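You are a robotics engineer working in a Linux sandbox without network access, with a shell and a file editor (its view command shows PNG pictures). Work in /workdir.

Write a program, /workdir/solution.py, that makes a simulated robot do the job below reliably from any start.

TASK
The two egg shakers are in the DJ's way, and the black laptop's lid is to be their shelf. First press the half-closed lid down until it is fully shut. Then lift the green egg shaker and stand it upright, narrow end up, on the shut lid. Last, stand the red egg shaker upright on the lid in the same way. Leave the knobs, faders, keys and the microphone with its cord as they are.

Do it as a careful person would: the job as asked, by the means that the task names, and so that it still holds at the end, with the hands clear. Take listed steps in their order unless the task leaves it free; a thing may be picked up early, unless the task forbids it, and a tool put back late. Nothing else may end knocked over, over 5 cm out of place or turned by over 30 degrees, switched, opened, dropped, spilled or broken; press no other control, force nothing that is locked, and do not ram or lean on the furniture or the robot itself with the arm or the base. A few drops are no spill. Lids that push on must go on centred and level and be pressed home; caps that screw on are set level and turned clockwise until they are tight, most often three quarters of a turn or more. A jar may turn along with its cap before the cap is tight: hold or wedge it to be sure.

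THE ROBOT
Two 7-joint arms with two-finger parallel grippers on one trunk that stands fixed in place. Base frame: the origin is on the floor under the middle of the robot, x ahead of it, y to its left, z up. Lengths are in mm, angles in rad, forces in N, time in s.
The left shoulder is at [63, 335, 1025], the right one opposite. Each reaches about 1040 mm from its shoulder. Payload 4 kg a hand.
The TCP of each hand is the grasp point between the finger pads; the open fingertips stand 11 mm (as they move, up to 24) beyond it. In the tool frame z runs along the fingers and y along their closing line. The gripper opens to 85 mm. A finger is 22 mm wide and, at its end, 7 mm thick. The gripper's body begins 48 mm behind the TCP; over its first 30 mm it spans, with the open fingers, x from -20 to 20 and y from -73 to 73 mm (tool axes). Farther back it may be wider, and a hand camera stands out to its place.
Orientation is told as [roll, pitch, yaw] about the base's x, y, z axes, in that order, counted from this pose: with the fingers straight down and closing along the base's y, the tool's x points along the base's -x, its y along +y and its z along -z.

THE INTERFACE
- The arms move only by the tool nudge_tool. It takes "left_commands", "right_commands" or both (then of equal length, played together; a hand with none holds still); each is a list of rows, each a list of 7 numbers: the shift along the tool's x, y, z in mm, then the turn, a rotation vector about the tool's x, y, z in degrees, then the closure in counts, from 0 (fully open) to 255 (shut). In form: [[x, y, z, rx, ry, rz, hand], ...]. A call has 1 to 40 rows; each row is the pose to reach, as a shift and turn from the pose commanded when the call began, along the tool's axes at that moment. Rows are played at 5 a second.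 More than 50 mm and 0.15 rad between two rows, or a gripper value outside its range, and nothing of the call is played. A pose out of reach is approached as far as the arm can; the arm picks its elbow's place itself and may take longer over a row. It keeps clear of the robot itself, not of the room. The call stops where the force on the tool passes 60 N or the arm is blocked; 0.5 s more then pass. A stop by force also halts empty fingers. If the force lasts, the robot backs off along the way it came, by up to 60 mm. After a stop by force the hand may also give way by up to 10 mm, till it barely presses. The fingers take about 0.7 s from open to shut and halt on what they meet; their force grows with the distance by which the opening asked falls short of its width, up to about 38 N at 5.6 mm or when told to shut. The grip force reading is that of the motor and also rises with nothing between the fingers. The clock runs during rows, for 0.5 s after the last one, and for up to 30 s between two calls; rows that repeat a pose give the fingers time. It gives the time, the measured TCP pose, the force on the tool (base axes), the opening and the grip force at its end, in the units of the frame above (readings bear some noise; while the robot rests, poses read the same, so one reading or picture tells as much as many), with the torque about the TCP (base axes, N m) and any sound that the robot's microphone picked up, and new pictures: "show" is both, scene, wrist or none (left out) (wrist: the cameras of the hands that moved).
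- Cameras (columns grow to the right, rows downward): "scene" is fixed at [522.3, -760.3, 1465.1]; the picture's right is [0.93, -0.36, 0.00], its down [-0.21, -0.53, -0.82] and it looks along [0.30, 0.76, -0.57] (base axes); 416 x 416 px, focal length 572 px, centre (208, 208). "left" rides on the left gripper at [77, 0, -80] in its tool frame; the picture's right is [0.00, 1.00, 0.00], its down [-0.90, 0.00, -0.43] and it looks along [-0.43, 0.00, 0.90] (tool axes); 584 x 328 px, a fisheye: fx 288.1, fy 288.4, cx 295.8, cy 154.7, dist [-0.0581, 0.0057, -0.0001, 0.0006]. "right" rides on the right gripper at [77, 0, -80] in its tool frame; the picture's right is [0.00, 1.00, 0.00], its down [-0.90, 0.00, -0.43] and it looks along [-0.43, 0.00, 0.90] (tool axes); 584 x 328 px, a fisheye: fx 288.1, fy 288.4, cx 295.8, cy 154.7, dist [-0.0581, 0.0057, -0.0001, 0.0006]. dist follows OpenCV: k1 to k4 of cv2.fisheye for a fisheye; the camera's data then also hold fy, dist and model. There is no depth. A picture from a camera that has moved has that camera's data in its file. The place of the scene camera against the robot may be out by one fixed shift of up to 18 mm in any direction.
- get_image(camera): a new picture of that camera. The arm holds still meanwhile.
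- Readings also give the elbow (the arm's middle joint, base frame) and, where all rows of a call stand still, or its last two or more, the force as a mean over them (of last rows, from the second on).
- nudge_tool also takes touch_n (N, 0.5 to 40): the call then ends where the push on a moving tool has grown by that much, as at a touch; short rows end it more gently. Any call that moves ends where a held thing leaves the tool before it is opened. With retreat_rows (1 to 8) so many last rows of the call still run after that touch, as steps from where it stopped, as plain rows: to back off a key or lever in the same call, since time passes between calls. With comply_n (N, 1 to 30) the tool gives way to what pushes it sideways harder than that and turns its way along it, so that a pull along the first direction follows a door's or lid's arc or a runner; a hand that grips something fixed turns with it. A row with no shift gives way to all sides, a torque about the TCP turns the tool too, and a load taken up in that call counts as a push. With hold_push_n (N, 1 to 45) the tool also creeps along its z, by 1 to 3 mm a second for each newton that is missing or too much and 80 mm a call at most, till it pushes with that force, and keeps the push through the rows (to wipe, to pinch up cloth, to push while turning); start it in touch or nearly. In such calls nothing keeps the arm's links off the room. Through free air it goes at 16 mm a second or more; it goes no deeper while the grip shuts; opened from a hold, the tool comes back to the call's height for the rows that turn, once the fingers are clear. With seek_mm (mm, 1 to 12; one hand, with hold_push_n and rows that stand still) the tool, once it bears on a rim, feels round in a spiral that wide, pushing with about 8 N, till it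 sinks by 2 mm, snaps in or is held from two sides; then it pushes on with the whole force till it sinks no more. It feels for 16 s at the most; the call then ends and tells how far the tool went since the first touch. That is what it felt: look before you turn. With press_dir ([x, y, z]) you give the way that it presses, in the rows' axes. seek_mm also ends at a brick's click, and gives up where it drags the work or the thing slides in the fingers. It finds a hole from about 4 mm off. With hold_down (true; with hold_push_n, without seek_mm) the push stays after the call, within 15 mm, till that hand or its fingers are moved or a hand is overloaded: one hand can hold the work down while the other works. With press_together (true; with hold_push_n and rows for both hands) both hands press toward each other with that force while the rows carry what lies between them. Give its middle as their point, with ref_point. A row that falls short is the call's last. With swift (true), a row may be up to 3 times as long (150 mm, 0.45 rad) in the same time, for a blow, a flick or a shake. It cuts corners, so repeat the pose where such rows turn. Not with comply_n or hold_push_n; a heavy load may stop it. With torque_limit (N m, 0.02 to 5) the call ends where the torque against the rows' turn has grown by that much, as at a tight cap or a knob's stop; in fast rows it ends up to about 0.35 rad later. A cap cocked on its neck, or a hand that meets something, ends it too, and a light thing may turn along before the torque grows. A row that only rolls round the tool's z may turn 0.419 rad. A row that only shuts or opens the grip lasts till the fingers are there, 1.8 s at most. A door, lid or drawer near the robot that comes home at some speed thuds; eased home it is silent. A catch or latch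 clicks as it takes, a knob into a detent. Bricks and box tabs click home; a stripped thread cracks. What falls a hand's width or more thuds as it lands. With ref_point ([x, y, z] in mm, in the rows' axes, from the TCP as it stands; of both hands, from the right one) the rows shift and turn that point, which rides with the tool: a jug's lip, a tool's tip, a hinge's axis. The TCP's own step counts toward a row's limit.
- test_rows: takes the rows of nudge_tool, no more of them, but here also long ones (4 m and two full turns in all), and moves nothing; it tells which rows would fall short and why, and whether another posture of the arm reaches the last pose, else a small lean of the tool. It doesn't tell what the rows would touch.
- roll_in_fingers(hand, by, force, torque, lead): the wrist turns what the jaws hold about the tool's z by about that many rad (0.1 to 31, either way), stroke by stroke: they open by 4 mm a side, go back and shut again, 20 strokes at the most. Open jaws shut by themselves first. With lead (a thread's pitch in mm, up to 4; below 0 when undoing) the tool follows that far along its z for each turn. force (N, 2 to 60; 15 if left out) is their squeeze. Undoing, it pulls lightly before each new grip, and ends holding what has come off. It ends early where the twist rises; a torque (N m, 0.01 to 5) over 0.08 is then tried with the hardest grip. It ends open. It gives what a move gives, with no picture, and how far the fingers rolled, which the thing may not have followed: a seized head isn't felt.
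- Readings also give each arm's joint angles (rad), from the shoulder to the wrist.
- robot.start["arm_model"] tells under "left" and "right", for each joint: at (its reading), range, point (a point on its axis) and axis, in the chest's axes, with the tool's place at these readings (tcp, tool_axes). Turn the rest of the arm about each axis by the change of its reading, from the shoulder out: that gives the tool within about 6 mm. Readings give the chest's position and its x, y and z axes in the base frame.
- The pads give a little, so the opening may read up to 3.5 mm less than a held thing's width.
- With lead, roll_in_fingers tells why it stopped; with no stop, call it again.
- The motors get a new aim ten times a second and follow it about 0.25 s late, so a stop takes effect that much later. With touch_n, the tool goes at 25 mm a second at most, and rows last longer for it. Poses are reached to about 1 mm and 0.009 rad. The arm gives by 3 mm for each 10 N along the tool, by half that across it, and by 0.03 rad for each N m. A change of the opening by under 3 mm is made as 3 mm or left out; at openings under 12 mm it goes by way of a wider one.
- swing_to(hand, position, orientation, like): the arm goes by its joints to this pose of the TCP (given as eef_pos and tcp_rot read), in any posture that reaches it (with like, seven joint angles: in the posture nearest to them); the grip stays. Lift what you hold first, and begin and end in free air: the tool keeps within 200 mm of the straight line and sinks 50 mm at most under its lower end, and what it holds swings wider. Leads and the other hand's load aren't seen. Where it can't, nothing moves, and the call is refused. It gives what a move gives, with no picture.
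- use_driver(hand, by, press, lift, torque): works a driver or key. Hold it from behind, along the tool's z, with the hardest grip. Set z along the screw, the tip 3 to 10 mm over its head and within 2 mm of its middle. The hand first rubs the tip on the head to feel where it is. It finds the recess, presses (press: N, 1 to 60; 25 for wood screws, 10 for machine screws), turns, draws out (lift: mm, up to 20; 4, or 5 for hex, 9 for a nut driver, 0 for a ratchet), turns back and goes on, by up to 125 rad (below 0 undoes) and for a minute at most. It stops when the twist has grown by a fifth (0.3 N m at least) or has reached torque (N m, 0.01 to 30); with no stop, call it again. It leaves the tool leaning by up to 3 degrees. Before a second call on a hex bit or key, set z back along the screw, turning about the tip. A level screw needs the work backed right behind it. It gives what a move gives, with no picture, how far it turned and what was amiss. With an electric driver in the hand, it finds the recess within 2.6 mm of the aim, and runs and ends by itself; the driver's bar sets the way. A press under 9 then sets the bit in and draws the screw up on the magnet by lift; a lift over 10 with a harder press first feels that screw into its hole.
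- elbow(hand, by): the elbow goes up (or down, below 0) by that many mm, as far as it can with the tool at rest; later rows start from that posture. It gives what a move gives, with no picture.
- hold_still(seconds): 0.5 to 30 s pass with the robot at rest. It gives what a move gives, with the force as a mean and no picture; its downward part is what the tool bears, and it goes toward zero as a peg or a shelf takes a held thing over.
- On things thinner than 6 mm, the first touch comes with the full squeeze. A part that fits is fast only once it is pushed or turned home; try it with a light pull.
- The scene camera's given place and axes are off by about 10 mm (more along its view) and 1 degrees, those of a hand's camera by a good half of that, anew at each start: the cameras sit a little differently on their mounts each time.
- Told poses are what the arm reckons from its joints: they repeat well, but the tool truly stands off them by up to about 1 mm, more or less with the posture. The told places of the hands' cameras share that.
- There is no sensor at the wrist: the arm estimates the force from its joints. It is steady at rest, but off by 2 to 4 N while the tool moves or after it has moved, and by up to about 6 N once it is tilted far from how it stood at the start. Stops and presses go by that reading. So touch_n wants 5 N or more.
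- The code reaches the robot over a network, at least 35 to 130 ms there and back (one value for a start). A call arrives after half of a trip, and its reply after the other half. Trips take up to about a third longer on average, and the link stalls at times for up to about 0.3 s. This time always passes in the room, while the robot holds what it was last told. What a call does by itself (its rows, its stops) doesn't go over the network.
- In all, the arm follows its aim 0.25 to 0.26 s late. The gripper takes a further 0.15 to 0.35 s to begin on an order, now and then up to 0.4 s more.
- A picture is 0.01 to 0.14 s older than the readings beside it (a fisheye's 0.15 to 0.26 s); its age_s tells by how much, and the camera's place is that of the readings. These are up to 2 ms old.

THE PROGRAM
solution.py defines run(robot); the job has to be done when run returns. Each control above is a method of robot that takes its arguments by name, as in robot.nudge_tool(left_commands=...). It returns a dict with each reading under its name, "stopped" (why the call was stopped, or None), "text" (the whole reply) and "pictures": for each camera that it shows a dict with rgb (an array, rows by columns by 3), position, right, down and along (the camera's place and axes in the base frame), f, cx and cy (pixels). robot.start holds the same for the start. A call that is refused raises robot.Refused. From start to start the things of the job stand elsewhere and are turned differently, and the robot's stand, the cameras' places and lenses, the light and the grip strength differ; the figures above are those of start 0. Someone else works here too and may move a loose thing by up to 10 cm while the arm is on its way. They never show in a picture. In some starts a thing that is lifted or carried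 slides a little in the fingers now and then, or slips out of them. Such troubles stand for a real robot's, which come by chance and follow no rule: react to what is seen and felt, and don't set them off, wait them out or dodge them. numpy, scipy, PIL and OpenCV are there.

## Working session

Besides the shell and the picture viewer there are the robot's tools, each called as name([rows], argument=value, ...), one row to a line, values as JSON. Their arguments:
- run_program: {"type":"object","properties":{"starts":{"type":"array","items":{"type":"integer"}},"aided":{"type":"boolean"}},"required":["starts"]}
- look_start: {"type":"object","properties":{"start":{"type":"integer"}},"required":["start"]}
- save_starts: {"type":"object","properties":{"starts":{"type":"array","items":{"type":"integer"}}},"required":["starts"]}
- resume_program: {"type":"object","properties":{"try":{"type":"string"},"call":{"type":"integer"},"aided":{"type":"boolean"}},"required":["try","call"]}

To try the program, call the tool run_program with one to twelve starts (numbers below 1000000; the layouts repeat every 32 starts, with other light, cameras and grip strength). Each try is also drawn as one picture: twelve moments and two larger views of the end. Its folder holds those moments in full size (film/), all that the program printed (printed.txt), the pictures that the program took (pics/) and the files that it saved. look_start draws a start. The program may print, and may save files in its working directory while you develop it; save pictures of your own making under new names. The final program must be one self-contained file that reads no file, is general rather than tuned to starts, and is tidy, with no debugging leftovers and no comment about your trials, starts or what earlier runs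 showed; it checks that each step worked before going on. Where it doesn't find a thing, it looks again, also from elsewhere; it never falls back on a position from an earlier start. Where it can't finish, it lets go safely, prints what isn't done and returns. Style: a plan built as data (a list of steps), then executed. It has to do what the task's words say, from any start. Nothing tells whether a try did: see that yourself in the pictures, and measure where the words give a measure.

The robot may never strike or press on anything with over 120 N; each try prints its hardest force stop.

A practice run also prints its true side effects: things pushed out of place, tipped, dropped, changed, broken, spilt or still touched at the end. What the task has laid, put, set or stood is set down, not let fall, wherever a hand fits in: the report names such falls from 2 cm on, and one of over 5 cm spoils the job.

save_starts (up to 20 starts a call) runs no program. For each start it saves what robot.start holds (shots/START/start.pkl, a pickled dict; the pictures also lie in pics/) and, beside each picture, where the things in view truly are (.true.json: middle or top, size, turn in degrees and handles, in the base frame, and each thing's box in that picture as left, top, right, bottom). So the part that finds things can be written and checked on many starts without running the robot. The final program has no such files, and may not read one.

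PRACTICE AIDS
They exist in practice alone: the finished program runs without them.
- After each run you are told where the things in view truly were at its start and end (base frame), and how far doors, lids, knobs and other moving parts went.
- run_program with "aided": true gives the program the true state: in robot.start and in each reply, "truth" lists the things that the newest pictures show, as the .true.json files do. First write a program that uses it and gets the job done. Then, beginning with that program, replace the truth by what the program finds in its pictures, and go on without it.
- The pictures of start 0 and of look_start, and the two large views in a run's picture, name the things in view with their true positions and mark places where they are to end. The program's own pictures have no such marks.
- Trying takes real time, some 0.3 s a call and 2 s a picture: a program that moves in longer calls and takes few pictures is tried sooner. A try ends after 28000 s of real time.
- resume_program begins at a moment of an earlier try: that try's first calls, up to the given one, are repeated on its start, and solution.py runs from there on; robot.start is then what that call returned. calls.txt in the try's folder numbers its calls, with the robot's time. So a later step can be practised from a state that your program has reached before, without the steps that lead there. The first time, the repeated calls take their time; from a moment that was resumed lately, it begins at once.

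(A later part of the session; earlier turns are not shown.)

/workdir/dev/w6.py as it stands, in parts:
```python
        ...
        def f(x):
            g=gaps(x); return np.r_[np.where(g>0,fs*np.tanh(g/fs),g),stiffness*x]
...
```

View /workdir/runs/039_start1532/film.png

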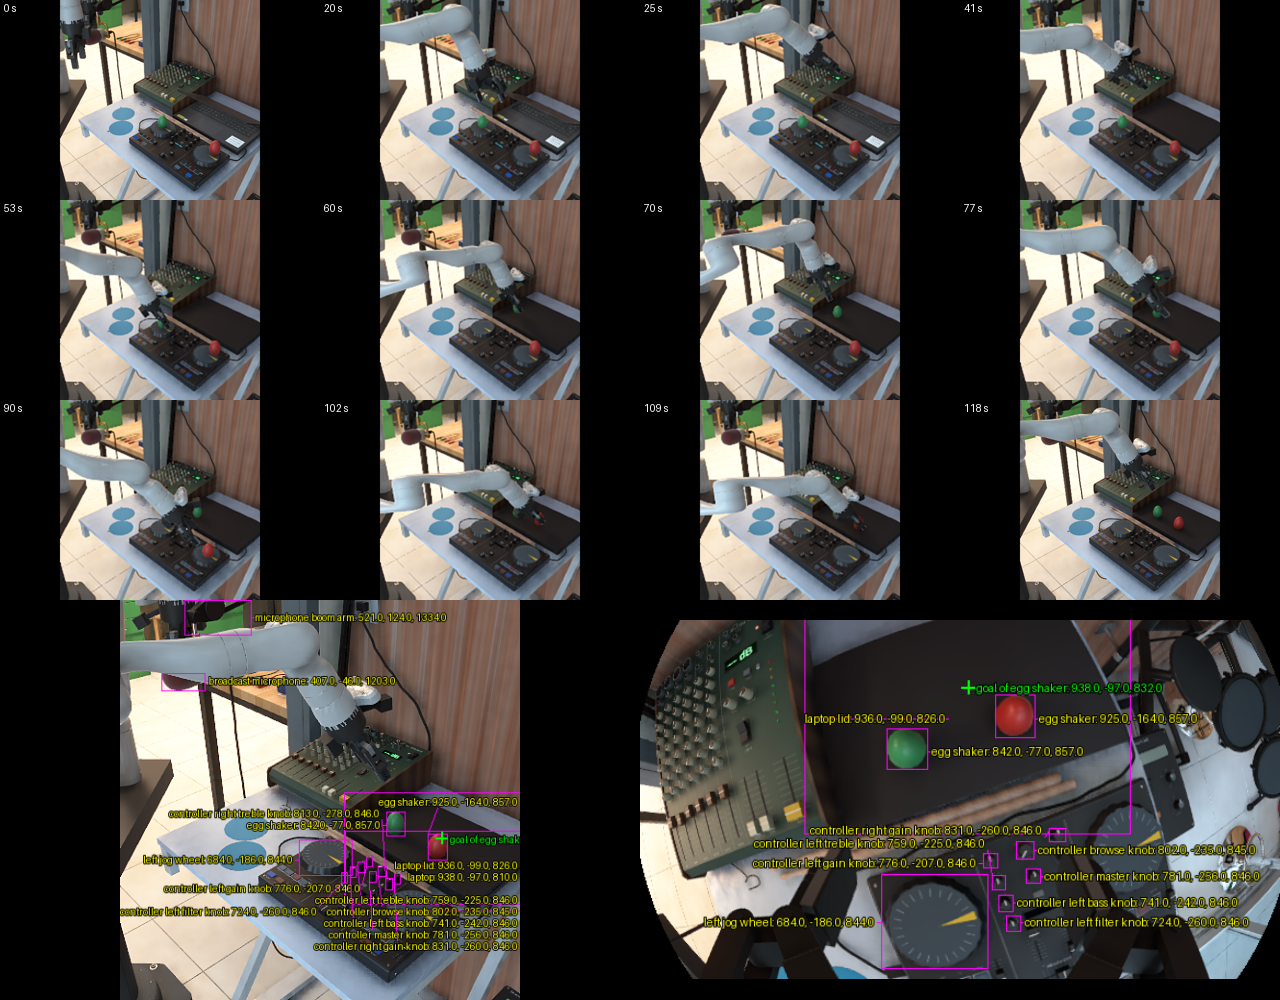

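```bash
cd /workdir && for d in runs/038_* runs/039_*; do echo "== $d"; cat $d/printed.txt; done; cat solution.py
```

```text
== runs/038_start1088
Done: see that the idle hand is clear.
Done: find the egg shakers and the controller.
Done: press the laptop's lid shut.
Done: stand the green egg shaker on the lid.
Done: stand the red egg shaker on the lid.
Done: check the shelf with the hand clear.
== runs/038_start1199
Done: see that the idle hand is clear.
Done: find the egg shakers and the controller.
Done: press the laptop's lid shut.
Done: stand the green egg shaker on the lid.
Done: stand the red egg shaker on the lid.
Done: check the shelf with the hand clear.
== runs/038_start1310
Done: see that the idle hand is clear.
Done: find the egg shakers and the controller.
Done: press the laptop's lid shut.
Done: stand the green egg shaker on the lid.
Done: stand the red egg shaker on the lid.
Done: check the shelf with the hand clear.
== runs/038_start866
Done: see that the idle hand is clear.
Done: find the egg shakers and the controller.
Done: press the laptop's lid shut.
Done: stand the green egg shaker on the lid.
Done: stand the red egg shaker on the lid.
Done: check the shelf with the hand clear.
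== runs/038_start977
Done: see that the idle hand is clear.
Done: find the egg shakers and the controller.
Done: press the laptop's lid shut.
Done: stand the green egg shaker on the lid.
Done: stand the red egg shaker on the lid.
Done: check the shelf with the hand clear.
== runs/039_start1421
Done: see that the idle hand is clear.
Done: find the egg shakers and the controller.
Done: press the laptop's lid shut.
Done: stand the green egg shaker on the lid.
Done: stand the red egg shaker on the lid.
Done: check the shelf with the hand clear.
== runs/039_start1532
Done: see that the idle hand is clear.
Done: find the egg shakers and the controller.
Done: press the laptop's lid shut.
Done: stand the green egg shaker on the lid.
Done: stand the red egg shaker on the lid.
Done: check the shelf with the hand clear.
== runs/039_start1643
Done: see that the idle hand is clear.
Done: find the egg shakers and the controller.
Done: press the laptop's lid shut.
Done: stand the green egg shaker on the lid.
Done: stand the red egg shaker on the lid.
Done: check the shelf with the hand clear.
== runs/039_start1754
Done: see that the idle hand is clear.
Done: find the egg shakers and the controller.
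Done: press the laptop's lid shut.
Done: stand the green egg shaker on the lid.
Done: stand the red egg shaker on the lid.
Done: check the shelf with the hand clear.
== runs/039_start1865
Done: see that the idle hand is clear.
Done: find the egg shakers and the controller.
Done: press the laptop's lid shut.
Done: stand the green egg shaker on the lid.
Done: stand the red egg shaker on the lid.
Done: check the shelf with the hand clear.
"""Shut the laptop's lid, then stand the green and the red egg shaker upright on it.

Lengths are in mm and angles in rad. The right arm does all the work, guided by its hand camera.
"""
from contextlib import suppress
from dataclasses import dataclass
from itertools import product
from typing import Sequence

import cv2
import numpy as np
from scipy.ndimage import map_coordinates
from scipy.optimize import least_squares, minimize
from scipy.spatial.transform import Rotation

UP = np.array([0.0, 0.0, 1.0])
FINGERS_DOWN = np.diag([-1.0, 1.0, -1.0])

# An egg shaker's radius along its axis, from the flat foot to the narrow end.
EGG_PROFILE = np.array([(-28, 9.0), (-25, 13.0), (-19, 17.7), (-12, 19.7), (-5, 20.5), (3, 18.9), (11, 17.4),
                        (18, 14.5), (24, 10.2), (27.5, 6.0)])
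EGG_FOOT = 28.0
EGG_WAIST = -5.0

# The laptop and the DJ controller; heights count from the table's top.
LID_WIDTH, LID_DEPTH, LID_THICKNESS, HINGE_HEIGHT = 360.0, 234.0, 5.0, 24.0
DECK_HALF_WIDTH, DECK_FRONT, DECK_BACK, DECK_HEIGHT = 175.0, -136.0, 70.0, 36.0
WHEEL_OFFSET, WHEEL_RADIUS, WHEEL_HEIGHT = 118.0, 54.0, 51.0
LID_TOP = HINGE_HEIGHT + LID_THICKNESS

# What the hand stays above, in the controller's axes: left, right, near, far, height.
KEEP_OUT = [
    (-178, 178, -139, 73, DECK_HEIGHT),
    (-178, 178, -130, -73, 42),  # keys
    (-51, 51, -132, 62, 58),  # knobs and faders
    (-82, -58, -125, -52, 54),  # tempo faders
    (154, 178, -125, -52, 54),
    (-700, -182, 125, 700, 110),  # the mixer
]

# The arm.
UPPER_ARM, FOREARM, HAND_LENGTH = 421.0, 314.0, 310.0
EASY_STRETCH, FULL_STRETCH = 706.0, 722.0  # from the shoulder to the wrist
ELBOW_OUT, ELBOW_LEAST = np.radians(50), np.radians(25)
FULLY_OPEN = 85.0
CAMERA_SEAT, CAMERA_AIM = np.array([77.0, 0.0, -80.0]), np.array([-0.25, 0.0, 0.97])
SAFE_HEIGHT, TURNING_HEIGHT = 140.0, 260.0
SLIPPED = "left the tool"  # how a move tells that the held thing is gone


class Trouble(Exception):
    """A step cannot be finished."""


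# ---------------------------------------------------------------- geometry

def unit(vector):
    return np.asarray(vector, float) / np.linalg.norm(vector)


def level(heading):
    """The horizontal unit vector of a heading."""
    return np.stack([np.cos(heading), np.sin(heading), np.zeros_like(heading)], -1)


def heading_of(vector):
    return np.arctan2(vector[..., 1], vector[..., 0])


def tool_axes(orientation):
    return Rotation.from_euler("xyz", orientation).as_matrix() @ FINGERS_DOWN


def attitude(heading, tilt):
    """Tool axes with the fingers tilted from straight down toward a heading, the camera on top."""
    ahead = level(float(heading))
    x = np.cos(tilt) * ahead + np.sin(tilt) * UP
    z = np.sin(tilt) * ahead - np.cos(tilt) * UP
    return np.column_stack([x, np.cross(z, x), z])


def rolled(axes, angle):
    return axes @ Rotation.from_rotvec([0, 0, angle]).as_matrix()


def lean_of(axis):
    return np.arccos(np.clip(axis[2], -1, 1))


def turn_between(axes, other):
    return np.arccos(np.clip((np.sum(axes * other, (-2, -1)) - 1) / 2, -1, 1))


def pose_error(pose, goal):
    """The shift and the turn that lead from a pose to a goal, both in mm."""
    return np.r_[goal[0] - pose[0], HAND_LENGTH * Rotation.from_matrix(goal[1] @ pose[1].T).as_rotvec()]


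def through(poses, step, turn=0.12):
    """The straight way from the first of these poses through the others, in even steps and turns."""
    path = []
    for (start, axes), (end, end_axes) in zip(poses, poses[1:]):
        twist = Rotation.from_matrix(axes.T @ end_axes).as_rotvec()
        count = int(max(np.linalg.norm(end - start) / step, np.linalg.norm(twist) / turn)) + 1
        path += [(start + share * (end - start), axes @ Rotation.from_rotvec(share * twist).as_matrix())
                 for share in np.arange(1, count + 1) / count]
    return path


def raised(pose, height):
    return pose[0] + height * UP, pose[1]


def backed_off(pose, distance):
    """A pose drawn back along the fingers and a little upward."""
    return pose[0] - distance * pose[1][:, 2] + distance / 4 * UP, pose[1]


# ---------------------------------------------------------------- pictures

def sample(image, pixels):
    return map_coordinates(image, [pixels[..., 1], pixels[..., 0]], order=1, mode="nearest")


class View:
    """One picture with its camera's lens and place, and the hand that shows in it."""

    def __init__(self, picture, hand=None, mount=np.zeros(6)):
        self.rgb = np.ascontiguousarray(picture["rgb"])
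        self.focal = np.array([picture["f"], picture.get("fy", picture["f"])], float)
        self.centre = np.array([picture["cx"], picture["cy"]], float) - 0.5
        self.dist = np.array(picture["dist"], float) if picture.get("model") == "fisheye" else None
        self.told_at = np.array(picture["position"], float)
        told = np.array([picture[key] for key in ("right", "down", "along")]).T
        self.told_axes = Rotation.from_matrix(told).as_matrix()
        self.hand = hand
        self.remount(mount)

    def remount(self, mount):
        self.at = self.told_at + self.told_axes @ mount[:3]
        self.axes = self.told_axes @ Rotation.from_rotvec(mount[3:]).as_matrix()

    def bend(self, angle):
        if self.dist is None:
            return np.tan(angle)
        return angle * np.polyval(np.r_[self.dist[3::-1], 1.0], angle * angle)

    def local_rays(self, pixels):
        xy = (np.asarray(pixels, float) - self.centre) / self.focal
        radius = np.maximum(np.linalg.norm(xy, axis=-1, keepdims=True), 1e-9)
        angles = np.linspace(0, 1.45, 1500)
        angle = np.interp(radius, self.bend(angles), angles)
        return np.concatenate([xy * np.sin(angle) / radius, np.cos(angle)], -1)

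    def project(self, points):
        local = (points - self.at) @ self.axes
        radius = np.maximum(np.hypot(local[..., 0], local[..., 1]), 1e-9)
        angle = np.minimum(np.arctan2(radius, local[..., 2]), 1.5)
        return local[..., :2] * (self.bend(angle) / radius)[..., None] * self.focal + self.centre

    def clear(self, pixels):
        """Which pixels lie well inside the picture and beside the fingers."""
        rays = self.local_rays(pixels)
        size = np.array(self.rgb.shape[1::-1])
        free = np.all((pixels > 1) & (pixels < size - 2), -1) & (rays[..., 2] > 0.5)
        if self.hand is None:
            return free
        tcp, tool, gap = self.hand
        eye, rays = (self.at - tcp) @ tool, rays @ self.axes.T @ tool
        for side in (-11.0, 11.0):
            hit = eye + rays * ((side - eye[0]) / np.minimum(rays[..., :1], -1e-6))
            free &= (hit[..., 2] > finger_reach(gap) + 2) | ((abs(hit[..., 1]) < gap / 2 - 2) & (hit[..., 2] > -40))
        return free


def finger_reach(gap):
    """How far the fingertips stand beyond the TCP at an opening."""
    return np.interp(gap, [0, 20, 40, 60, 75, 85], [24.5, 24.5, 22.5, 19, 14.5, 11])


def calibrate_mount(views):
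    """The hand camera's true seat, from the edges of the open finger pads in several pictures."""
    edges = [((11, 43.5, 10), (11, 48, 10), (0, 0, 2)), ((8, 42.5, 10), (-8, 42.5, 10), (0, -1, 0)),
             ((-11, 42.5, 7), (-11, 42.5, -18), (0, -1, 0)), ((11, 49.5, 8.5), (11, 49.5, 2), (0, 1, 0))]
    points = np.concatenate([np.linspace(start, end, 8) for start, end, _ in edges])
    outward = np.repeat([way for _, _, way in edges], 8, axis=0)
    view, mirror = views[-1], np.array([1, -1, 1])
    tcp, tool, _ = view.hand
    points, outward = np.r_[points, points * mirror] @ tool.T + tcp, np.r_[outward, outward * mirror] @ tool.T
    grey = np.sqrt(np.mean([each.rgb.mean(-1) ** 2 for each in views], 0))
    soft, sharp = (cv2.GaussianBlur(grey, (0, 0), blur) for blur in (1.0, 0.6))

    def contrast(image, moved, width):
        outer, inner = (sample(image, view.project(moved + side * width * outward)) for side in (1, -1))
        return ((outer - inner) / (outer + inner + 10)).mean(-1)

    def as_mount(x):
        return np.r_[x[:3], 0, 0, x[3] / 50]

    def cost(x):
        view.remount(as_mount(x))
        return -contrast(sharp, points, 0.4)

    view.remount(np.zeros(6))
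    steps = np.arange(-16, 16.1)
    shifts = np.stack(np.meshgrid(steps, steps, steps[::2]), -1).reshape(-1, 3)
    first = np.r_[shifts[np.argmax(contrast(soft, points - (shifts @ view.axes.T)[:, None], 1.0))], 0]
    simplex = np.r_[[first], first + 0.7 * np.eye(4)]
    best = minimize(cost, first, method="Nelder-Mead", options={"initial_simplex": simplex, "xatol": 0.02})
    return as_mount(best.x) if -best.fun > 0.05 else None


# ---------------------------------------------------------------- the laptop and the controller

@dataclass
class Slab:
    """A thing that stands on the table: its place, the heading of its long side, a lid's angle."""
    origin: np.ndarray
    yaw: float
    angle: float = 0.0

    def point(self, along, back, height):
        return self.origin + along * level(self.yaw) + back * level(self.yaw + np.pi / 2) + height * UP

    def local(self, points):
        return (points - self.origin) @ np.column_stack([level(self.yaw), level(self.yaw + np.pi / 2), UP])


def placed(poses, table, along, back, height):
    """Points given in a slab's own axes, for many poses (x, y, yaw, ...) at once."""
    x, y, cos, sin = poses[:, :1], poses[:, 1:2], np.cos(poses[:, 2:3]), np.sin(poses[:, 2:3])
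    return np.stack(np.broadcast_arrays(x + along * cos - back * sin, y + along * sin + back * cos, table + height), -1)


def on_lid(along, reach, angle):
    """Laptop coordinates of a point on the lid's top, so far from the hinge."""
    back = LID_DEPTH / 2 - reach * np.cos(angle) + LID_THICKNESS * np.sin(angle)
    return along, back, HINGE_HEIGHT + reach * np.sin(angle) + LID_THICKNESS * np.cos(angle)


def rectangle(left, right, near, far, count):
    """Points round a rectangle and the outward direction at each."""
    share = (np.arange(count) + 0.5) / count
    across, deep = left + share * (right - left), near + share * (far - near)
    sides = [(across, near), (across, far), (left, deep), (right, deep)]
    points = np.concatenate([np.column_stack(np.broadcast_arrays(*side)) for side in sides])
    return points, np.repeat([(0, -1), (0, 1), (-1, 0), (1, 0)], count, axis=0)


class Shades:
    """A view's log brightness, looked up by points in the room; NaN where they don't show."""

    def __init__(self, view):
        self.view = view
        grey = np.log(cv2.GaussianBlur(view.rgb.mean(-1), (0, 0), 0.8) + 6)
        rows, columns = np.indices(grey.shape)
        self.image = np.where(view.clear(np.stack([columns, rows], -1)), grey, np.nan)

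    def __call__(self, points):
        return sample(self.image, self.view.project(points))


def best_pose(score, guess, spread):
    """Evolve a crowd of poses toward the highest score, while the edges are probed ever more finely."""
    random = np.random.default_rng(0)
    stride = np.array([0.6, 0.6, 0.004, 0.004])[:len(guess)]
    crowd = guess + spread * random.uniform(-1, 1, (6000, len(guess)))
    for width in np.geomspace(14, 2.5, 14):
        scores = score(crowd, width)
        elite = crowd[np.argsort(-scores)[:60]]
        children = np.repeat(elite, 12, axis=0)
        crowd = np.r_[elite, children + random.normal(size=children.shape) * width * stride]
    return elite[0], scores.max()


def edge_score(light, dark):
    """The mean step in brightness; a step the wrong way still counts half as an edge."""
    return np.nan_to_num(np.tanh(np.maximum(light - dark, 0.5 * (dark - light)) / 0.25)).mean(-1)


def fit_laptop(views, guess, spread):
    """The laptop's pose and lid angle at which the lid is an evenly dark rectangle, and how well it fits."""
    table, shades = guess.origin[2], [Shades(view) for view in views]
    rim, outward = rectangle(-LID_WIDTH / 2, LID_WIDTH / 2, 0, LID_DEPTH, 10)
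    field = np.stack(np.meshgrid(np.linspace(-0.3, 0.3, 4) * LID_WIDTH, np.linspace(0.25, 0.75, 3) * LID_DEPTH), -1)

    def score(poses, width):
        spots = np.r_[rim + width * outward, rim - width * outward, field.reshape(-1, 2)]
        points = placed(poses, table, *on_lid(spots[:, 0], spots[:, 1], np.maximum(poses[:, 3:], 0)))
< truncated lines 360-899 >
...hand, (tcp, axes, arm.gap))], arm.shoulder)
        for shift, veer in (([-60, 0, 30], 0.0), ([-60, -100, 30], 0.5), ([-120, -200, 30], -0.6)):
            if pair is None:
                arm.move((tcp + shift, rolled(attitude(veer, 0.3), np.pi)), settle=1)
                scene = self.robot.get_image(camera="scene")["pictures"]["scene"]
                pair = find_pair([View(scene), arm.view()], arm.shoulder)
        if pair is None:
            raise Trouble("the egg shakers are not to be seen")
        return pair

    def expect_deck(self, green, red):
        """The controller's rough pose, from the eggs that stand on its two jog wheels."""
        middle = (green.centre + red.centre) / 2 - (WHEEL_HEIGHT + EGG_FOOT) * UP
        across = red.centre - green.centre
        self.deck = Slab(middle, heading_of(across * np.sign(across @ level(self.arm.bearing(middle) - np.pi / 2))))
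        self.arm.leftmost = self.arm.bearing(self.deck.point(-WHEEL_OFFSET, 0, 0)) + 0.2

    def find_laptop(self, around):
        """The laptop and its lid's angle, from more and more vantages till the outline fits."""
        views = []
        for vantage in ((420, 0.8, 0.25), (360, 0.7, 0.45), (460, 0.7, 0.1), (330, 0.9, 0.3)):
            views += self.look(around.point(0, 0, LID_TOP + 100 * np.sin(around.angle)), vantage)
            if len(views) >= 2:
                laptop, quality = fit_laptop(views, around, [130, 130, 0.45, 0.5])
                if quality > 0.18:
                    return laptop
        raise Trouble("the laptop is not to be seen")

    def inspect(self, colour, near):
        """An egg's pose from close pictures taken from different sides, or None."""
        views, best = [], None
        for vantage in ((210, 0.3, 0.0), (210, 0.8, 0.45), (220, 0.5, 0.8), (260, 0.6, 0.1)):
            views += self.look(near, vantage)
            egg = find_egg(views, colour, near, 130)
            if egg and len(egg.seen) >= 2:
                best = egg
                if egg.misfit < 0.5:
                    break
        return best

    def search(self, colour, near):
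        """Look for an egg where it was last known, then over the lid, the controller and the table."""
        places = [near, self.laptop.point(0, -40, LID_TOP)]
        places += [self.deck.point(*spot, DECK_HEIGHT) for spot in ((0, 40), (-100, 60), (100, 60), (0, -120))]
        for place, vantage in product(places, ((320, 0.5, 0.1), (320, 0.75, 0.5))):
            glimpse = find_egg(self.look(np.r_[place[:2], self.table + 40], vantage), colour, place, 450)
            egg = glimpse and abs(glimpse.centre[2] - self.table - 50) < 90 and self.inspect(colour, glimpse.centre)
            if egg:
                return egg
        raise Trouble(f"the {colour} egg shaker is not to be seen")

    def locate(self, colour, near):
        return self.inspect(colour, near) or self.search(colour, near)

    # ---- handling an egg

    def close_in(self, colour, transfer):
        """Bring the open fingers round the egg, watching it on the way. Gives whether they got there."""
        arm, egg, (tcp, axes) = self.arm, self.eggs[colour], transfer.pick.pose
        arm.opening, shift = FULLY_OPEN, np.zeros(3)
        for stage, distance in enumerate((70, 45, 45)):
            self.travel(backed_off((tcp + shift, axes), distance), by_joints=stage == 0, settle=1)
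            shift = egg_shift(arm.view(), colour, egg)
            if shift is None or np.linalg.norm(shift) > 10:
                break
        else:
            arm.opening = transfer.pick.opening
            if arm.move((tcp + shift, axes), step=5, settle=1, touch_n=9) or not arm.is_at((tcp + shift, axes)):
                self.shunned.append(axes)
            else:
                shift = egg_shift(arm.view(), colour, egg)
                if shift is None or np.linalg.norm(shift) < 12:
                    return True
        arm.move(backed_off(arm.pose, 60), step=15)
        return False

    def holding(self):
        """Whether an egg is still between the shut fingers once they have come to rest."""
        self.arm.grip(0)
        return self.arm.gap > 6

    def carry(self, planner, transfer):
        """Lift the held egg and bring it above its goal. Gives whether it got there."""
        arm, above, firm = self.arm, raised(transfer.place.pose, 26), self.arm.gap - 6
        path = planner.carry_path(arm.pose, transfer)
        straight = (path and turn_between(arm.pose[1], above[1]) < 1.5
                    and not arm.elbow_strays(*path, above, least=ELBOW_LEAST / 2))
        if arm.move(path[0] if straight else raised(arm.pose, 30), step=15) or arm.gap < firm:
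            return False
        if straight:
            arm.move(path[1], above, step=18)
        else:
            self.travel(above, step=18)
        if not arm.is_over(above) and self.holding():
            self.bring_over(transfer.place.pose)
        return arm.is_over(above) and (arm.gap > firm or self.holding())

    def bring_over(self, pose):
        """Carry an egg to above a pose, high enough even if it has slid down to the fingertips."""
        self.arm.move(raised(self.arm.pose, 70), step=15)
        self.travel(raised(pose, 60), step=18)

    def set_down(self, floor, opening):
        """Lower till the held thing bears, let go and draw back. It stays held if the TCP sinks well under floor."""
        arm = self.arm
        for probe in range(4):
            tcp, axes = arm.pose
            doubtful = probe > 0 and tcp[2] > floor + 7  # a touch this high up may be an error of the force reading
            touched = arm.move((np.r_[tcp[:2], floor - 24], axes), step=1.5, touch_n=12 if doubtful else 6)
            height = arm.pose[0][2]
            if not touched or SLIPPED in touched or height < floor + 3 or (probe > 0 and height > tcp[2] - 2):
                break
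        if arm.gap > 6 and not (touched and height > floor - 11):
            return False
        arm.grip(opening)
        arm.move(backed_off(arm.pose, 30), raised(backed_off(arm.pose, 65), 15), step=12)
        return True

    def put_back(self, pose, opening):
        if not self.arm.is_over(pose):
            self.bring_over(pose)
        if self.holding() and not (self.arm.is_over(pose) and self.set_down(pose[0][2], opening)):
            raise Trouble("the egg shaker cannot be put back where it was taken")

    def move_egg(self, colour, planner, transfer):
        """Take an egg and set it down at its goal. Gives whether that was done, and where to look for it."""
        arm, origin = self.arm, self.eggs[colour].centre
        if not self.close_in(colour, transfer):
            return False, origin
        arm.grip(0)
        taken_at = arm.pose
        if abs(arm.gap - transfer.hold.width) > 6:
            self.shunned.append(taken_at[1])
            arm.grip(transfer.pick.opening)
            arm.move(backed_off(arm.pose, 60), step=15)
            return False, origin
        if not self.carry(planner, transfer):
            print(f"The {colour} egg shaker slipped in the fingers; it will be taken anew.")
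            if self.holding():
                self.put_back(taken_at, transfer.pick.opening)
            arm.move(arm.overhead(arm.pose, self.table + SAFE_HEIGHT))
            return False, np.r_[arm.pose[0][:2], self.table + 50]
        if not self.set_down(transfer.place.pose[0][2], transfer.place.opening):
            print(f"Nothing bears the {colour} egg shaker there; putting it back and looking for the laptop.")
            self.put_back(taken_at, transfer.pick.opening)
            laptop = self.find_laptop(self.laptop)
            self.laptop = Slab(laptop.origin, laptop.yaw)
            return False, origin
        return True, transfer.goal.centre

    def on_shelf(self, egg):
        along, back, height = self.laptop.local(egg.centre)
        return (egg.upright and abs(along) < LID_WIDTH / 2 - 25 and abs(back) < LID_DEPTH / 2 - 25
                and abs(height - LID_TOP - EGG_FOOT) < 7)

    # ---- the steps

    def free_idle_hand(self):
        """Should the left hand bear on something, such as the cord, draw it off and toward its shoulder."""
        start = self.robot.start
        push = np.array(start["left_contact_force"]) * [1, 1, 0]
        if np.linalg.norm(push) < 0.1:
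            return
        homeward = (self.arm.shoulder * [1, -1, 1] - start["left_eef_pos"]) * [1, 1, 0]
        way = unit(unit(push) + 0.8 * unit(homeward)) @ tool_axes(start["left_tcp_rot"])
        rows = [[*(distance * way), 0, 0, 0, 0] for distance in (*range(5, 81, 5), -15)]
        if self.robot.nudge_tool(left_commands=rows[:-1], touch_n=8)["stopped"]:
            self.robot.nudge_tool(left_commands=rows[-1:])

    def survey(self):
        """Turn the hand camera to the front, calibrate it, and find the eggs and the controller."""
        arm, pair = self.arm, self.glimpse_eggs()
        self.expect_deck(*pair)
        bearing = arm.bearing(self.deck.point(WHEEL_OFFSET, 0, 0))
        over_shoulder = np.r_[arm.shoulder[:2], self.table + 295]
        aside, ahead = (over_shoulder + radius * level(bearing - 0.12) for radius in (420, 560))
        if arm.move((aside, arm.pose[1])) or arm.swing(arm.overhead((ahead, attitude(bearing, 0.4)), 0)):
            raise Trouble("the arm met something as it turned")
        middle, views = (pair[0].centre + pair[1].centre) / 2, []
        for vantages in ([(310, 0.7, 0.2), (280, 0.35, 0.1, 0.5), (280, 0.35, 0.1, -0.9), (270, 0.1, 0.4)],
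                         [(360, 0.5, 0.4), (240, 0.5, 0.0, -0.5)]):
            views += self.look(middle, *vantages)
            mount = calibrate_mount(views)
            if mount is None:
                continue
            for view in views:
                view.remount(mount)
            eggs = [find_egg(views, colour, egg.centre, 170, UP) for colour, egg in zip(SHELF_SPOTS, pair)]
            if all(egg and len(egg.seen) >= 2 for egg in eggs):
                arm.mount = refine_mount(views, mount, eggs)
                self.eggs = {colour: fit_egg(egg.seen, egg.centre, UP) for colour, egg in zip(SHELF_SPOTS, eggs)}
                self.expect_deck(*self.eggs.values())
                self.deck, quality = fit_deck(views, self.deck)
                if quality > 0.4:
                    return
        raise Trouble("the hand camera does not show the egg shakers and the controller")

    def shut_lid(self):
        """Lead the lid down with the shut fingers till it bears, then see that it stays there."""
        arm = self.arm
        self.laptop = self.find_laptop(Slab(self.deck.point(0, 300, 0), self.deck.yaw, 0.5))
        for _ in range(3):
            laptop = self.laptop
            angles = np.r_[np.arange(laptop.angle + 0.03, 0.07, -0.05), 0.07]
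            arc = [laptop.point(*on_lid(-20, 190, angle)) + 8 * UP for angle in angles]
            arc.insert(0, arc[0] + 45 * UP)
            tools = [attitude(arm.bearing(arc[-1]), tilt) for tilt in np.radians(np.arange(15, 66))]
            axes = next((each for each in tools if arm.reaches(np.array(arc) - 24 * each[:, 2], each).all()), None)
            if axes is None:
                raise Trouble("the lid is out of reach")
            poses = [(tip - finger_reach(0) * axes[:, 2], axes) for tip in arc]
            arm.opening = 0
            self.travel(poses[0])
            arm.move(*poses[1:], step=12, touch_n=15)
            bears = arm.move(raised(arm.pose, -40), step=2, touch_n=10)
            lowest = (arm.pose[0] + hand_shape(0) @ axes.T)[:, 2].min()
            arm.move(backed_off(arm.pose, 15), raised(backed_off(arm.pose, 60), 40))
            self.laptop = self.find_laptop(Slab(laptop.origin, laptop.yaw))
            if bears and abs(lowest - self.table - LID_TOP) < 7 and self.laptop.angle < 0.14:
                if np.linalg.norm(self.laptop.origin - laptop.origin) < 20:
                    self.laptop = Slab(laptop.origin, laptop.yaw)
                return
        raise Trouble("the lid does not stay shut")

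    def shelve(self, colour):
        """Move an egg, again from wherever it ends up, till it is seen standing where it was set down."""
        self.shunned = []
        for _ in range(10):
            others = [egg for name, egg in self.eggs.items() if name != colour]
            planner = Planner(self.arm, self.deck, self.laptop, others)
            transfer = planner.plan(self.eggs[colour], SHELF_SPOTS[colour], self.shunned)
            if transfer is None:
                raise Trouble(f"the fingers cannot get at the {colour} egg shaker")
            placed, near = self.move_egg(colour, planner, transfer)
            self.eggs[colour] = egg = self.locate(colour, near)
            if placed and self.on_shelf(egg) and np.linalg.norm(egg.centre - near) < 25:
                return
        raise Trouble(f"the {colour} egg shaker would not stand on the lid")

    def finish(self):
        """With the hand clear above the table, see that both eggs stand on the lid; mend what doesn't."""
        for _ in range(2):
            middle = np.mean([egg.centre for egg in self.eggs.values()], 0)
            views = self.look(middle, (260, 0.85, 0.4), (320, 0.55, 0.2))
            seen = {colour: find_egg(views, colour, egg.centre, 40) for colour, egg in self.eggs.items()}
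            doubtful = [colour for colour, egg in seen.items() if not (egg and self.on_shelf(egg))]
            if not doubtful:
                return
            for colour in doubtful:
                self.eggs[colour] = self.locate(colour, self.eggs[colour].centre)
                if not self.on_shelf(self.eggs[colour]):
                    self.shelve(colour)
        raise Trouble("the egg shakers are not seen standing on the lid")

    def let_go(self):
        """Set down whatever is held and draw the hand back."""
        arm = self.arm
        if arm.opening == 0 and arm.gap > 6:
            self.set_down(self.table + 20, arm.gap + 20)
        if self.deck and arm.pose[0][2] < self.table + SAFE_HEIGHT:
            arm.move(backed_off(arm.pose, 70), step=12, touch_n=15)


PLAN = [
    ("see that the idle hand is clear", Job.free_idle_hand, ()),
    ("find the egg shakers and the controller", Job.survey, ()),
    ("press the laptop's lid shut", Job.shut_lid, ()),
    ("stand the green egg shaker on the lid", Job.shelve, ("green",)),
    ("stand the red egg shaker on the lid", Job.shelve, ("red",)),
    ("check the shelf with the hand clear", Job.finish, ()),
]


def run(robot):
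    job = Job(robot)
    for number, (words, step, arguments) in enumerate(PLAN):
        try:
            step(job, *arguments)
        except (Trouble, robot.Refused, ValueError) as trouble:
            print(f"Stopped: {trouble}.")
            print("Not done: " + "; ".join(words for words, _, _ in PLAN[number:]) + ".")
            with suppress(robot.Refused):
                job.let_go()
            return
        print(f"Done: {words}.")
```

```bash
cd /workdir && ls runs/039_start1532 runs/039_start1532/pics | head -60; cut -c1-220 runs/039_start1532/calls.txt | sed -n 1,90p; for d in runs/038_* runs/039_*; do echo $d $(wc -l < $d/calls.txt); done
```

```text
runs/039_start1532:
calls.txt
film
film.png
pics
printed.txt
solution.py

runs/039_start1532/pics:
000_left.json
000_left.png
000_right.json
000_right.png
000_scene.json
000_scene.png
005_right.json
005_right.png
007_right.json
007_right.png
010_right.json
010_right.png
012_right.json
012_right.png
015_right.json
015_right.png
017_right.json
017_right.png
025_right.json
025_right.png
027_right.json
027_right.png
032_right.json
032_right.png
034_right.json
034_right.png
036_right.json
036_right.png
039_right.json
039_right.png
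050_right.json
050_right.png
052_right.json
052_right.png
057_right.json
057_right.png
060_right.json
060_right.png
063_right.json
063_right.png
068_right.json
068_right.png
070_right.json
070_right.png
072_right.json
072_right.png
075_right.json
075_right.png
085_right.json
085_right.png
088_right.json
1 2.0 s nudge_tool
2 12.7 s swing_to
3 14.3 s nudge_tool
4 14.4 s get_image
5 16.4 s nudge_tool
6 16.4 s get_image
7 19.6 s nudge_tool
8 19.7 s get_image
9 21.7 s nudge_tool
10 21.8 s get_image
11 24.7 s nudge_tool
12 24.8 s get_image
13 26.4 s nudge_tool
14 26.4 s get_image
15 28.3 s nudge_tool
16 34.5 s nudge_tool
17 37.9 s nudge_tool
18 39.4 s nudge_tool
19 41.2 s nudge_tool
20 41.3 s get_image
21 42.7 s nudge_tool
22 42.7 s get_image
23 44.3 s nudge_tool
24 46.4 s swing_to
25 47.8 s nudge_tool
26 47.8 s get_image
27 48.9 s nudge_tool
28 48.9 s get_image
29 50.1 s nudge_tool
30 50.2 s get_image
31 53.4 s nudge_tool
32 53.4 s get_image
33 55.4 s nudge_tool
34 56.6 s nudge_tool
35 59.6 s nudge_tool
36 64.7 s nudge_tool
37 66.3 s nudge_tool
38 68.7 s nudge_tool
39 69.8 s nudge_tool
40 69.9 s get_image
41 72.0 s nudge_tool
42 72.1 s get_image
43 74.0 s nudge_tool
44 76.6 s swing_to
45 78.3 s nudge_tool
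46 78.4 s get_image
47 80.0 s nudge_tool
48 81.5 s nudge_tool
49 81.6 s get_image
50 83.7 s nudge_tool
51 83.8 s get_image
52 85.7 s nudge_tool
53 88.6 s swing_to
54 90.0 s nudge_tool
55 90.0 s get_image
56 91.3 s nudge_tool
57 91.4 s get_image
58 92.4 s nudge_tool
59 92.5 s get_image
60 95.7 s nudge_tool
61 95.8 s get_image
62 98.1 s nudge_tool
63 99.3 s nudge_tool
64 102.4 s nudge_tool
65 107.1 s nudge_tool
66 108.7 s nudge_tool
67 111.0 s nudge_tool
68 112.6 s nudge_tool
69 112.7 s get_image
70 114.6 s nudge_tool
71 114.7 s get_image
72 116.1 s nudge_tool
73 116.1 s get_image
74 117.5 s nudge_tool
75 117.6 s get_image
runs/038_start1088 66
runs/038_start1199 66
runs/038_start1310 75
runs/038_start866 66
runs/038_start977 66
runs/039_start1421 66
runs/039_start1532 75
runs/039_start1643 66
runs/039_start1754 66
runs/039_start1865 66
```

```bash
cd /workdir && ls runs/039_start1532/film && python3 -c "
from PIL import Image
import glob
d='runs/039_start1532'
fs=sorted(glob.glob(d+'/film/*'))
ims=[Image.open(f).convert('RGB') for f in fs]
print([(f.split('/')[-1],i.size) for f,i in zip(fs,ims)])
sel=ims[6:9]
w=sum(i.size[0] for i in sel)
p=[Image.open(d+'/pics/%s_right.png'%n).convert('RGB') for n in ('052','057')]
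H=max(i.size[1] for i in sel)
o=Image.new('RGB',(max(w,1168),H+328))
x=0
for i in sel: o.paste(i,(x,0)); x+=i.size[0]
o.paste(p[0],(0,H)); o.paste(p[1],(584,H))
o.save('/tmp/check1532.png')
"; sed -n 40,56p runs/038_start1310/calls.txt
```

```text
00_0s.png
01_20s.png
02_25s.png
03_41s.png
04_53s.png
05_60s.png
06_70s.png
07_77s.png
08_90s.png
09_102s.png
10_109s.png
11_118s.png
[('00_0s.png', (640, 400)), ('01_20s.png', (640, 400)), ('02_25s.png', (640, 400)), ('03_41s.png', (640, 400)), ('04_53s.png', (640, 400)), ('05_60s.png', (640, 400)), ('06_70s.png', (640, 400)), ('07_77s.png', (640, 400)), ('08_90s.png', (640, 400)), ('09_102s.png', (640, 400)), ('10_109s.png', (640, 400)), ('11_118s.png', (640, 400))]
40 71.9 s get_image
41 74.8 s nudge_tool
42 75.0 s get_image
43 76.8 s nudge_tool
44 79.5 s swing_to
45 80.9 s nudge_tool
46 81.1 s get_image
47 82.7 s nudge_tool
48 84.3 s nudge_tool
49 84.4 s get_image
50 86.5 s nudge_tool
51 86.7 s get_image
52 88.5 s nudge_tool
53 91.1 s swing_to
54 92.7 s nudge_tool
55 92.8 s get_image
56 93.8 s nudge_tool
```

View /tmp/check1532.png

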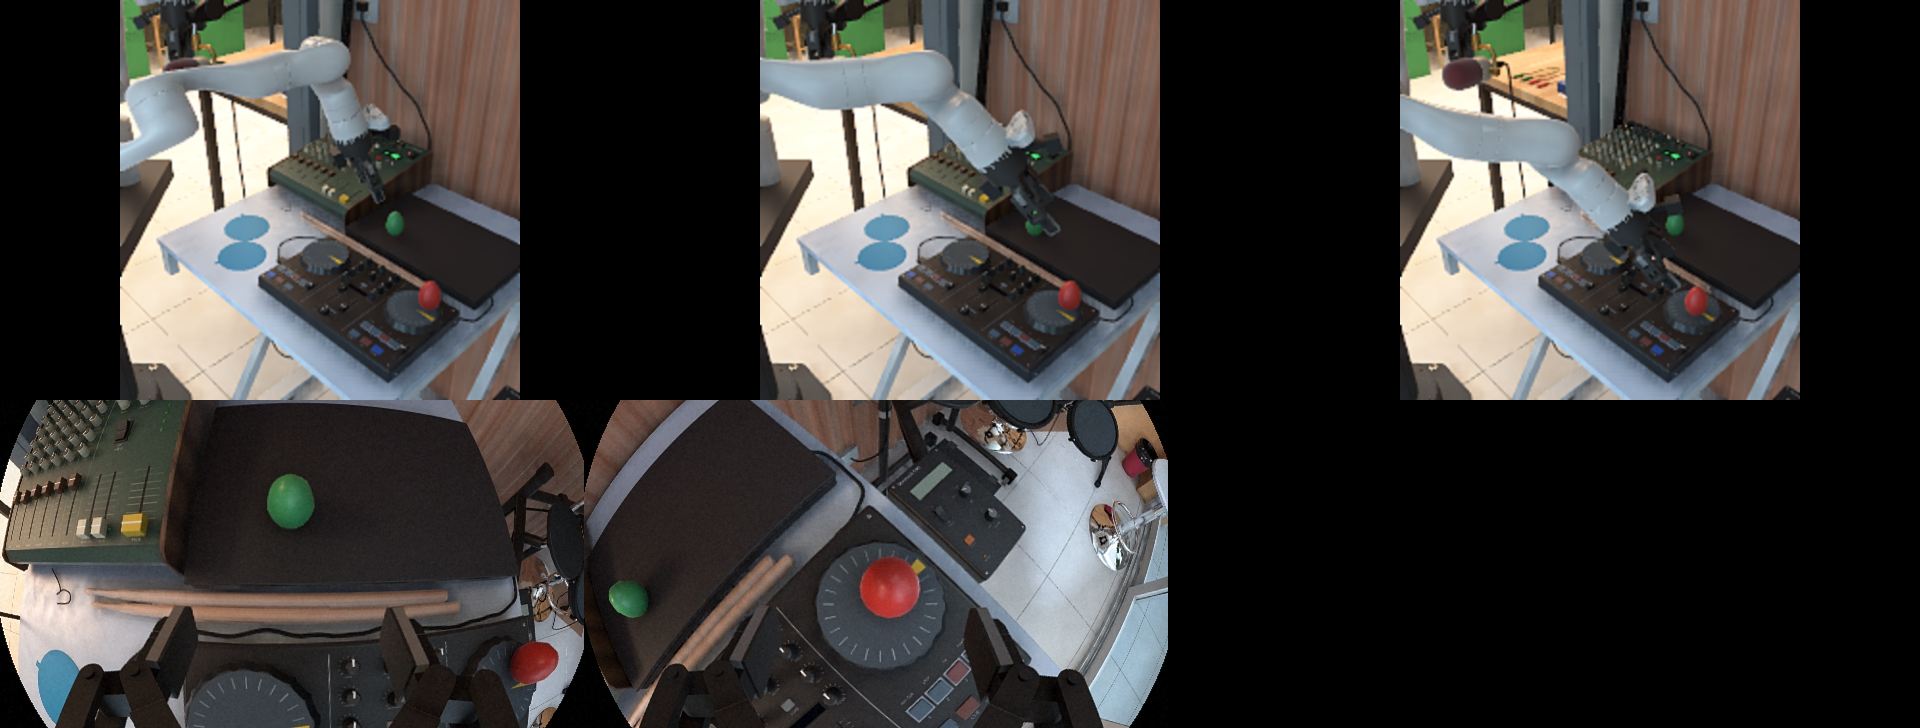

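```bash
cd /workdir && python3 -c "
from PIL import Image
import glob
d='runs/038_start1310'
fs=sorted(glob.glob(d+'/film/*'))
print([f.split('/')[-1] for f in fs])
ims=[Image.open(f).convert('RGB').crop((120,0,520,400)) for f in fs]
sel=[ims[6],ims[7],ims[8],ims[11]]
o=Image.new('RGB',(1600,400))
for k,i in enumerate(sel): o.paste(i,(400*k,0))
o.save('/tmp/check1310.png')
"; md5sum solution.py runs/038_start1310/solution.py runs/039_start1865/solution.py; grep -nE "open\(|print\(|truth|import " solution.py
```

```text
['00_0s.png', '01_18s.png', '02_24s.png', '03_41s.png', '04_54s.png', '05_61s.png', '06_75s.png', '07_81s.png', '08_93s.png', '09_106s.png', '10_113s.png', '11_122s.png']
b2d0e015ed2e54df791ad634c5ae0c7b  solution.py
b2d0e015ed2e54df791ad634c5ae0c7b  runs/038_start1310/solution.py
b2d0e015ed2e54df791ad634c5ae0c7b  runs/039_start1865/solution.py
5:from contextlib import suppress
6:from dataclasses import dataclass
7:from itertools import product
8:from typing import Sequence
10:import cv2
11:import numpy as np
12:from scipy.ndimage import map_coordinates
13:from scipy.optimize import least_squares, minimize
14:from scipy.spatial.transform import Rotation
966:            print(f"The {colour} egg shaker slipped in the fingers; it will be taken anew.")
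972:            print(f"Nothing bears the {colour} egg shaker there; putting it back and looking for the laptop.")
1108:            print(f"Stopped: {trouble}.")
1109:            print("Not done: " + "; ".join(words for words, _, _ in PLAN[number:]) + ".")
1113:        print(f"Done: {words}.")
```

View /tmp/check1310.png

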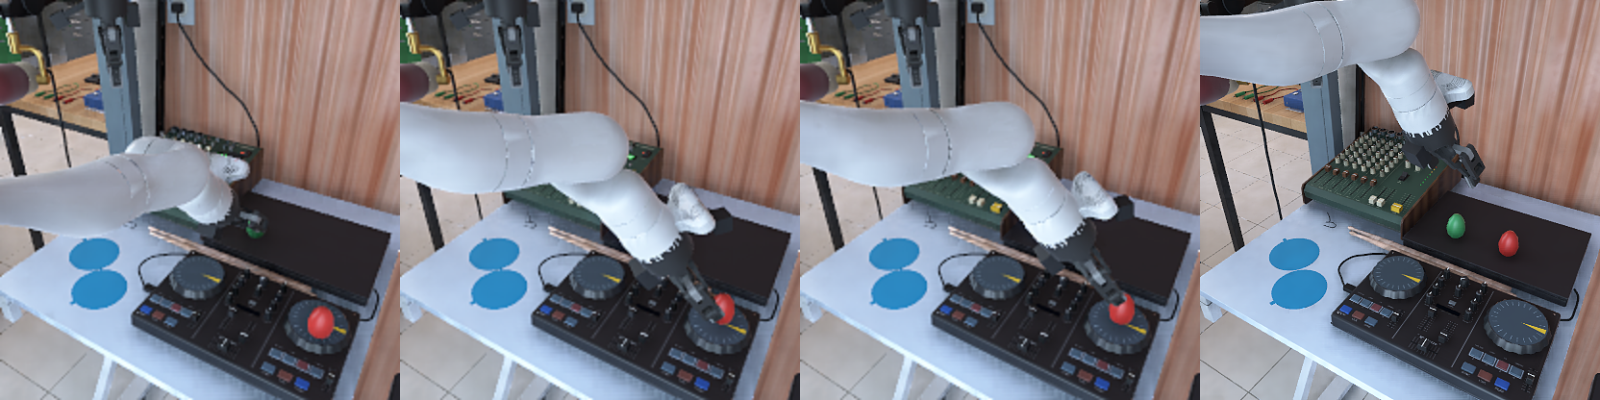

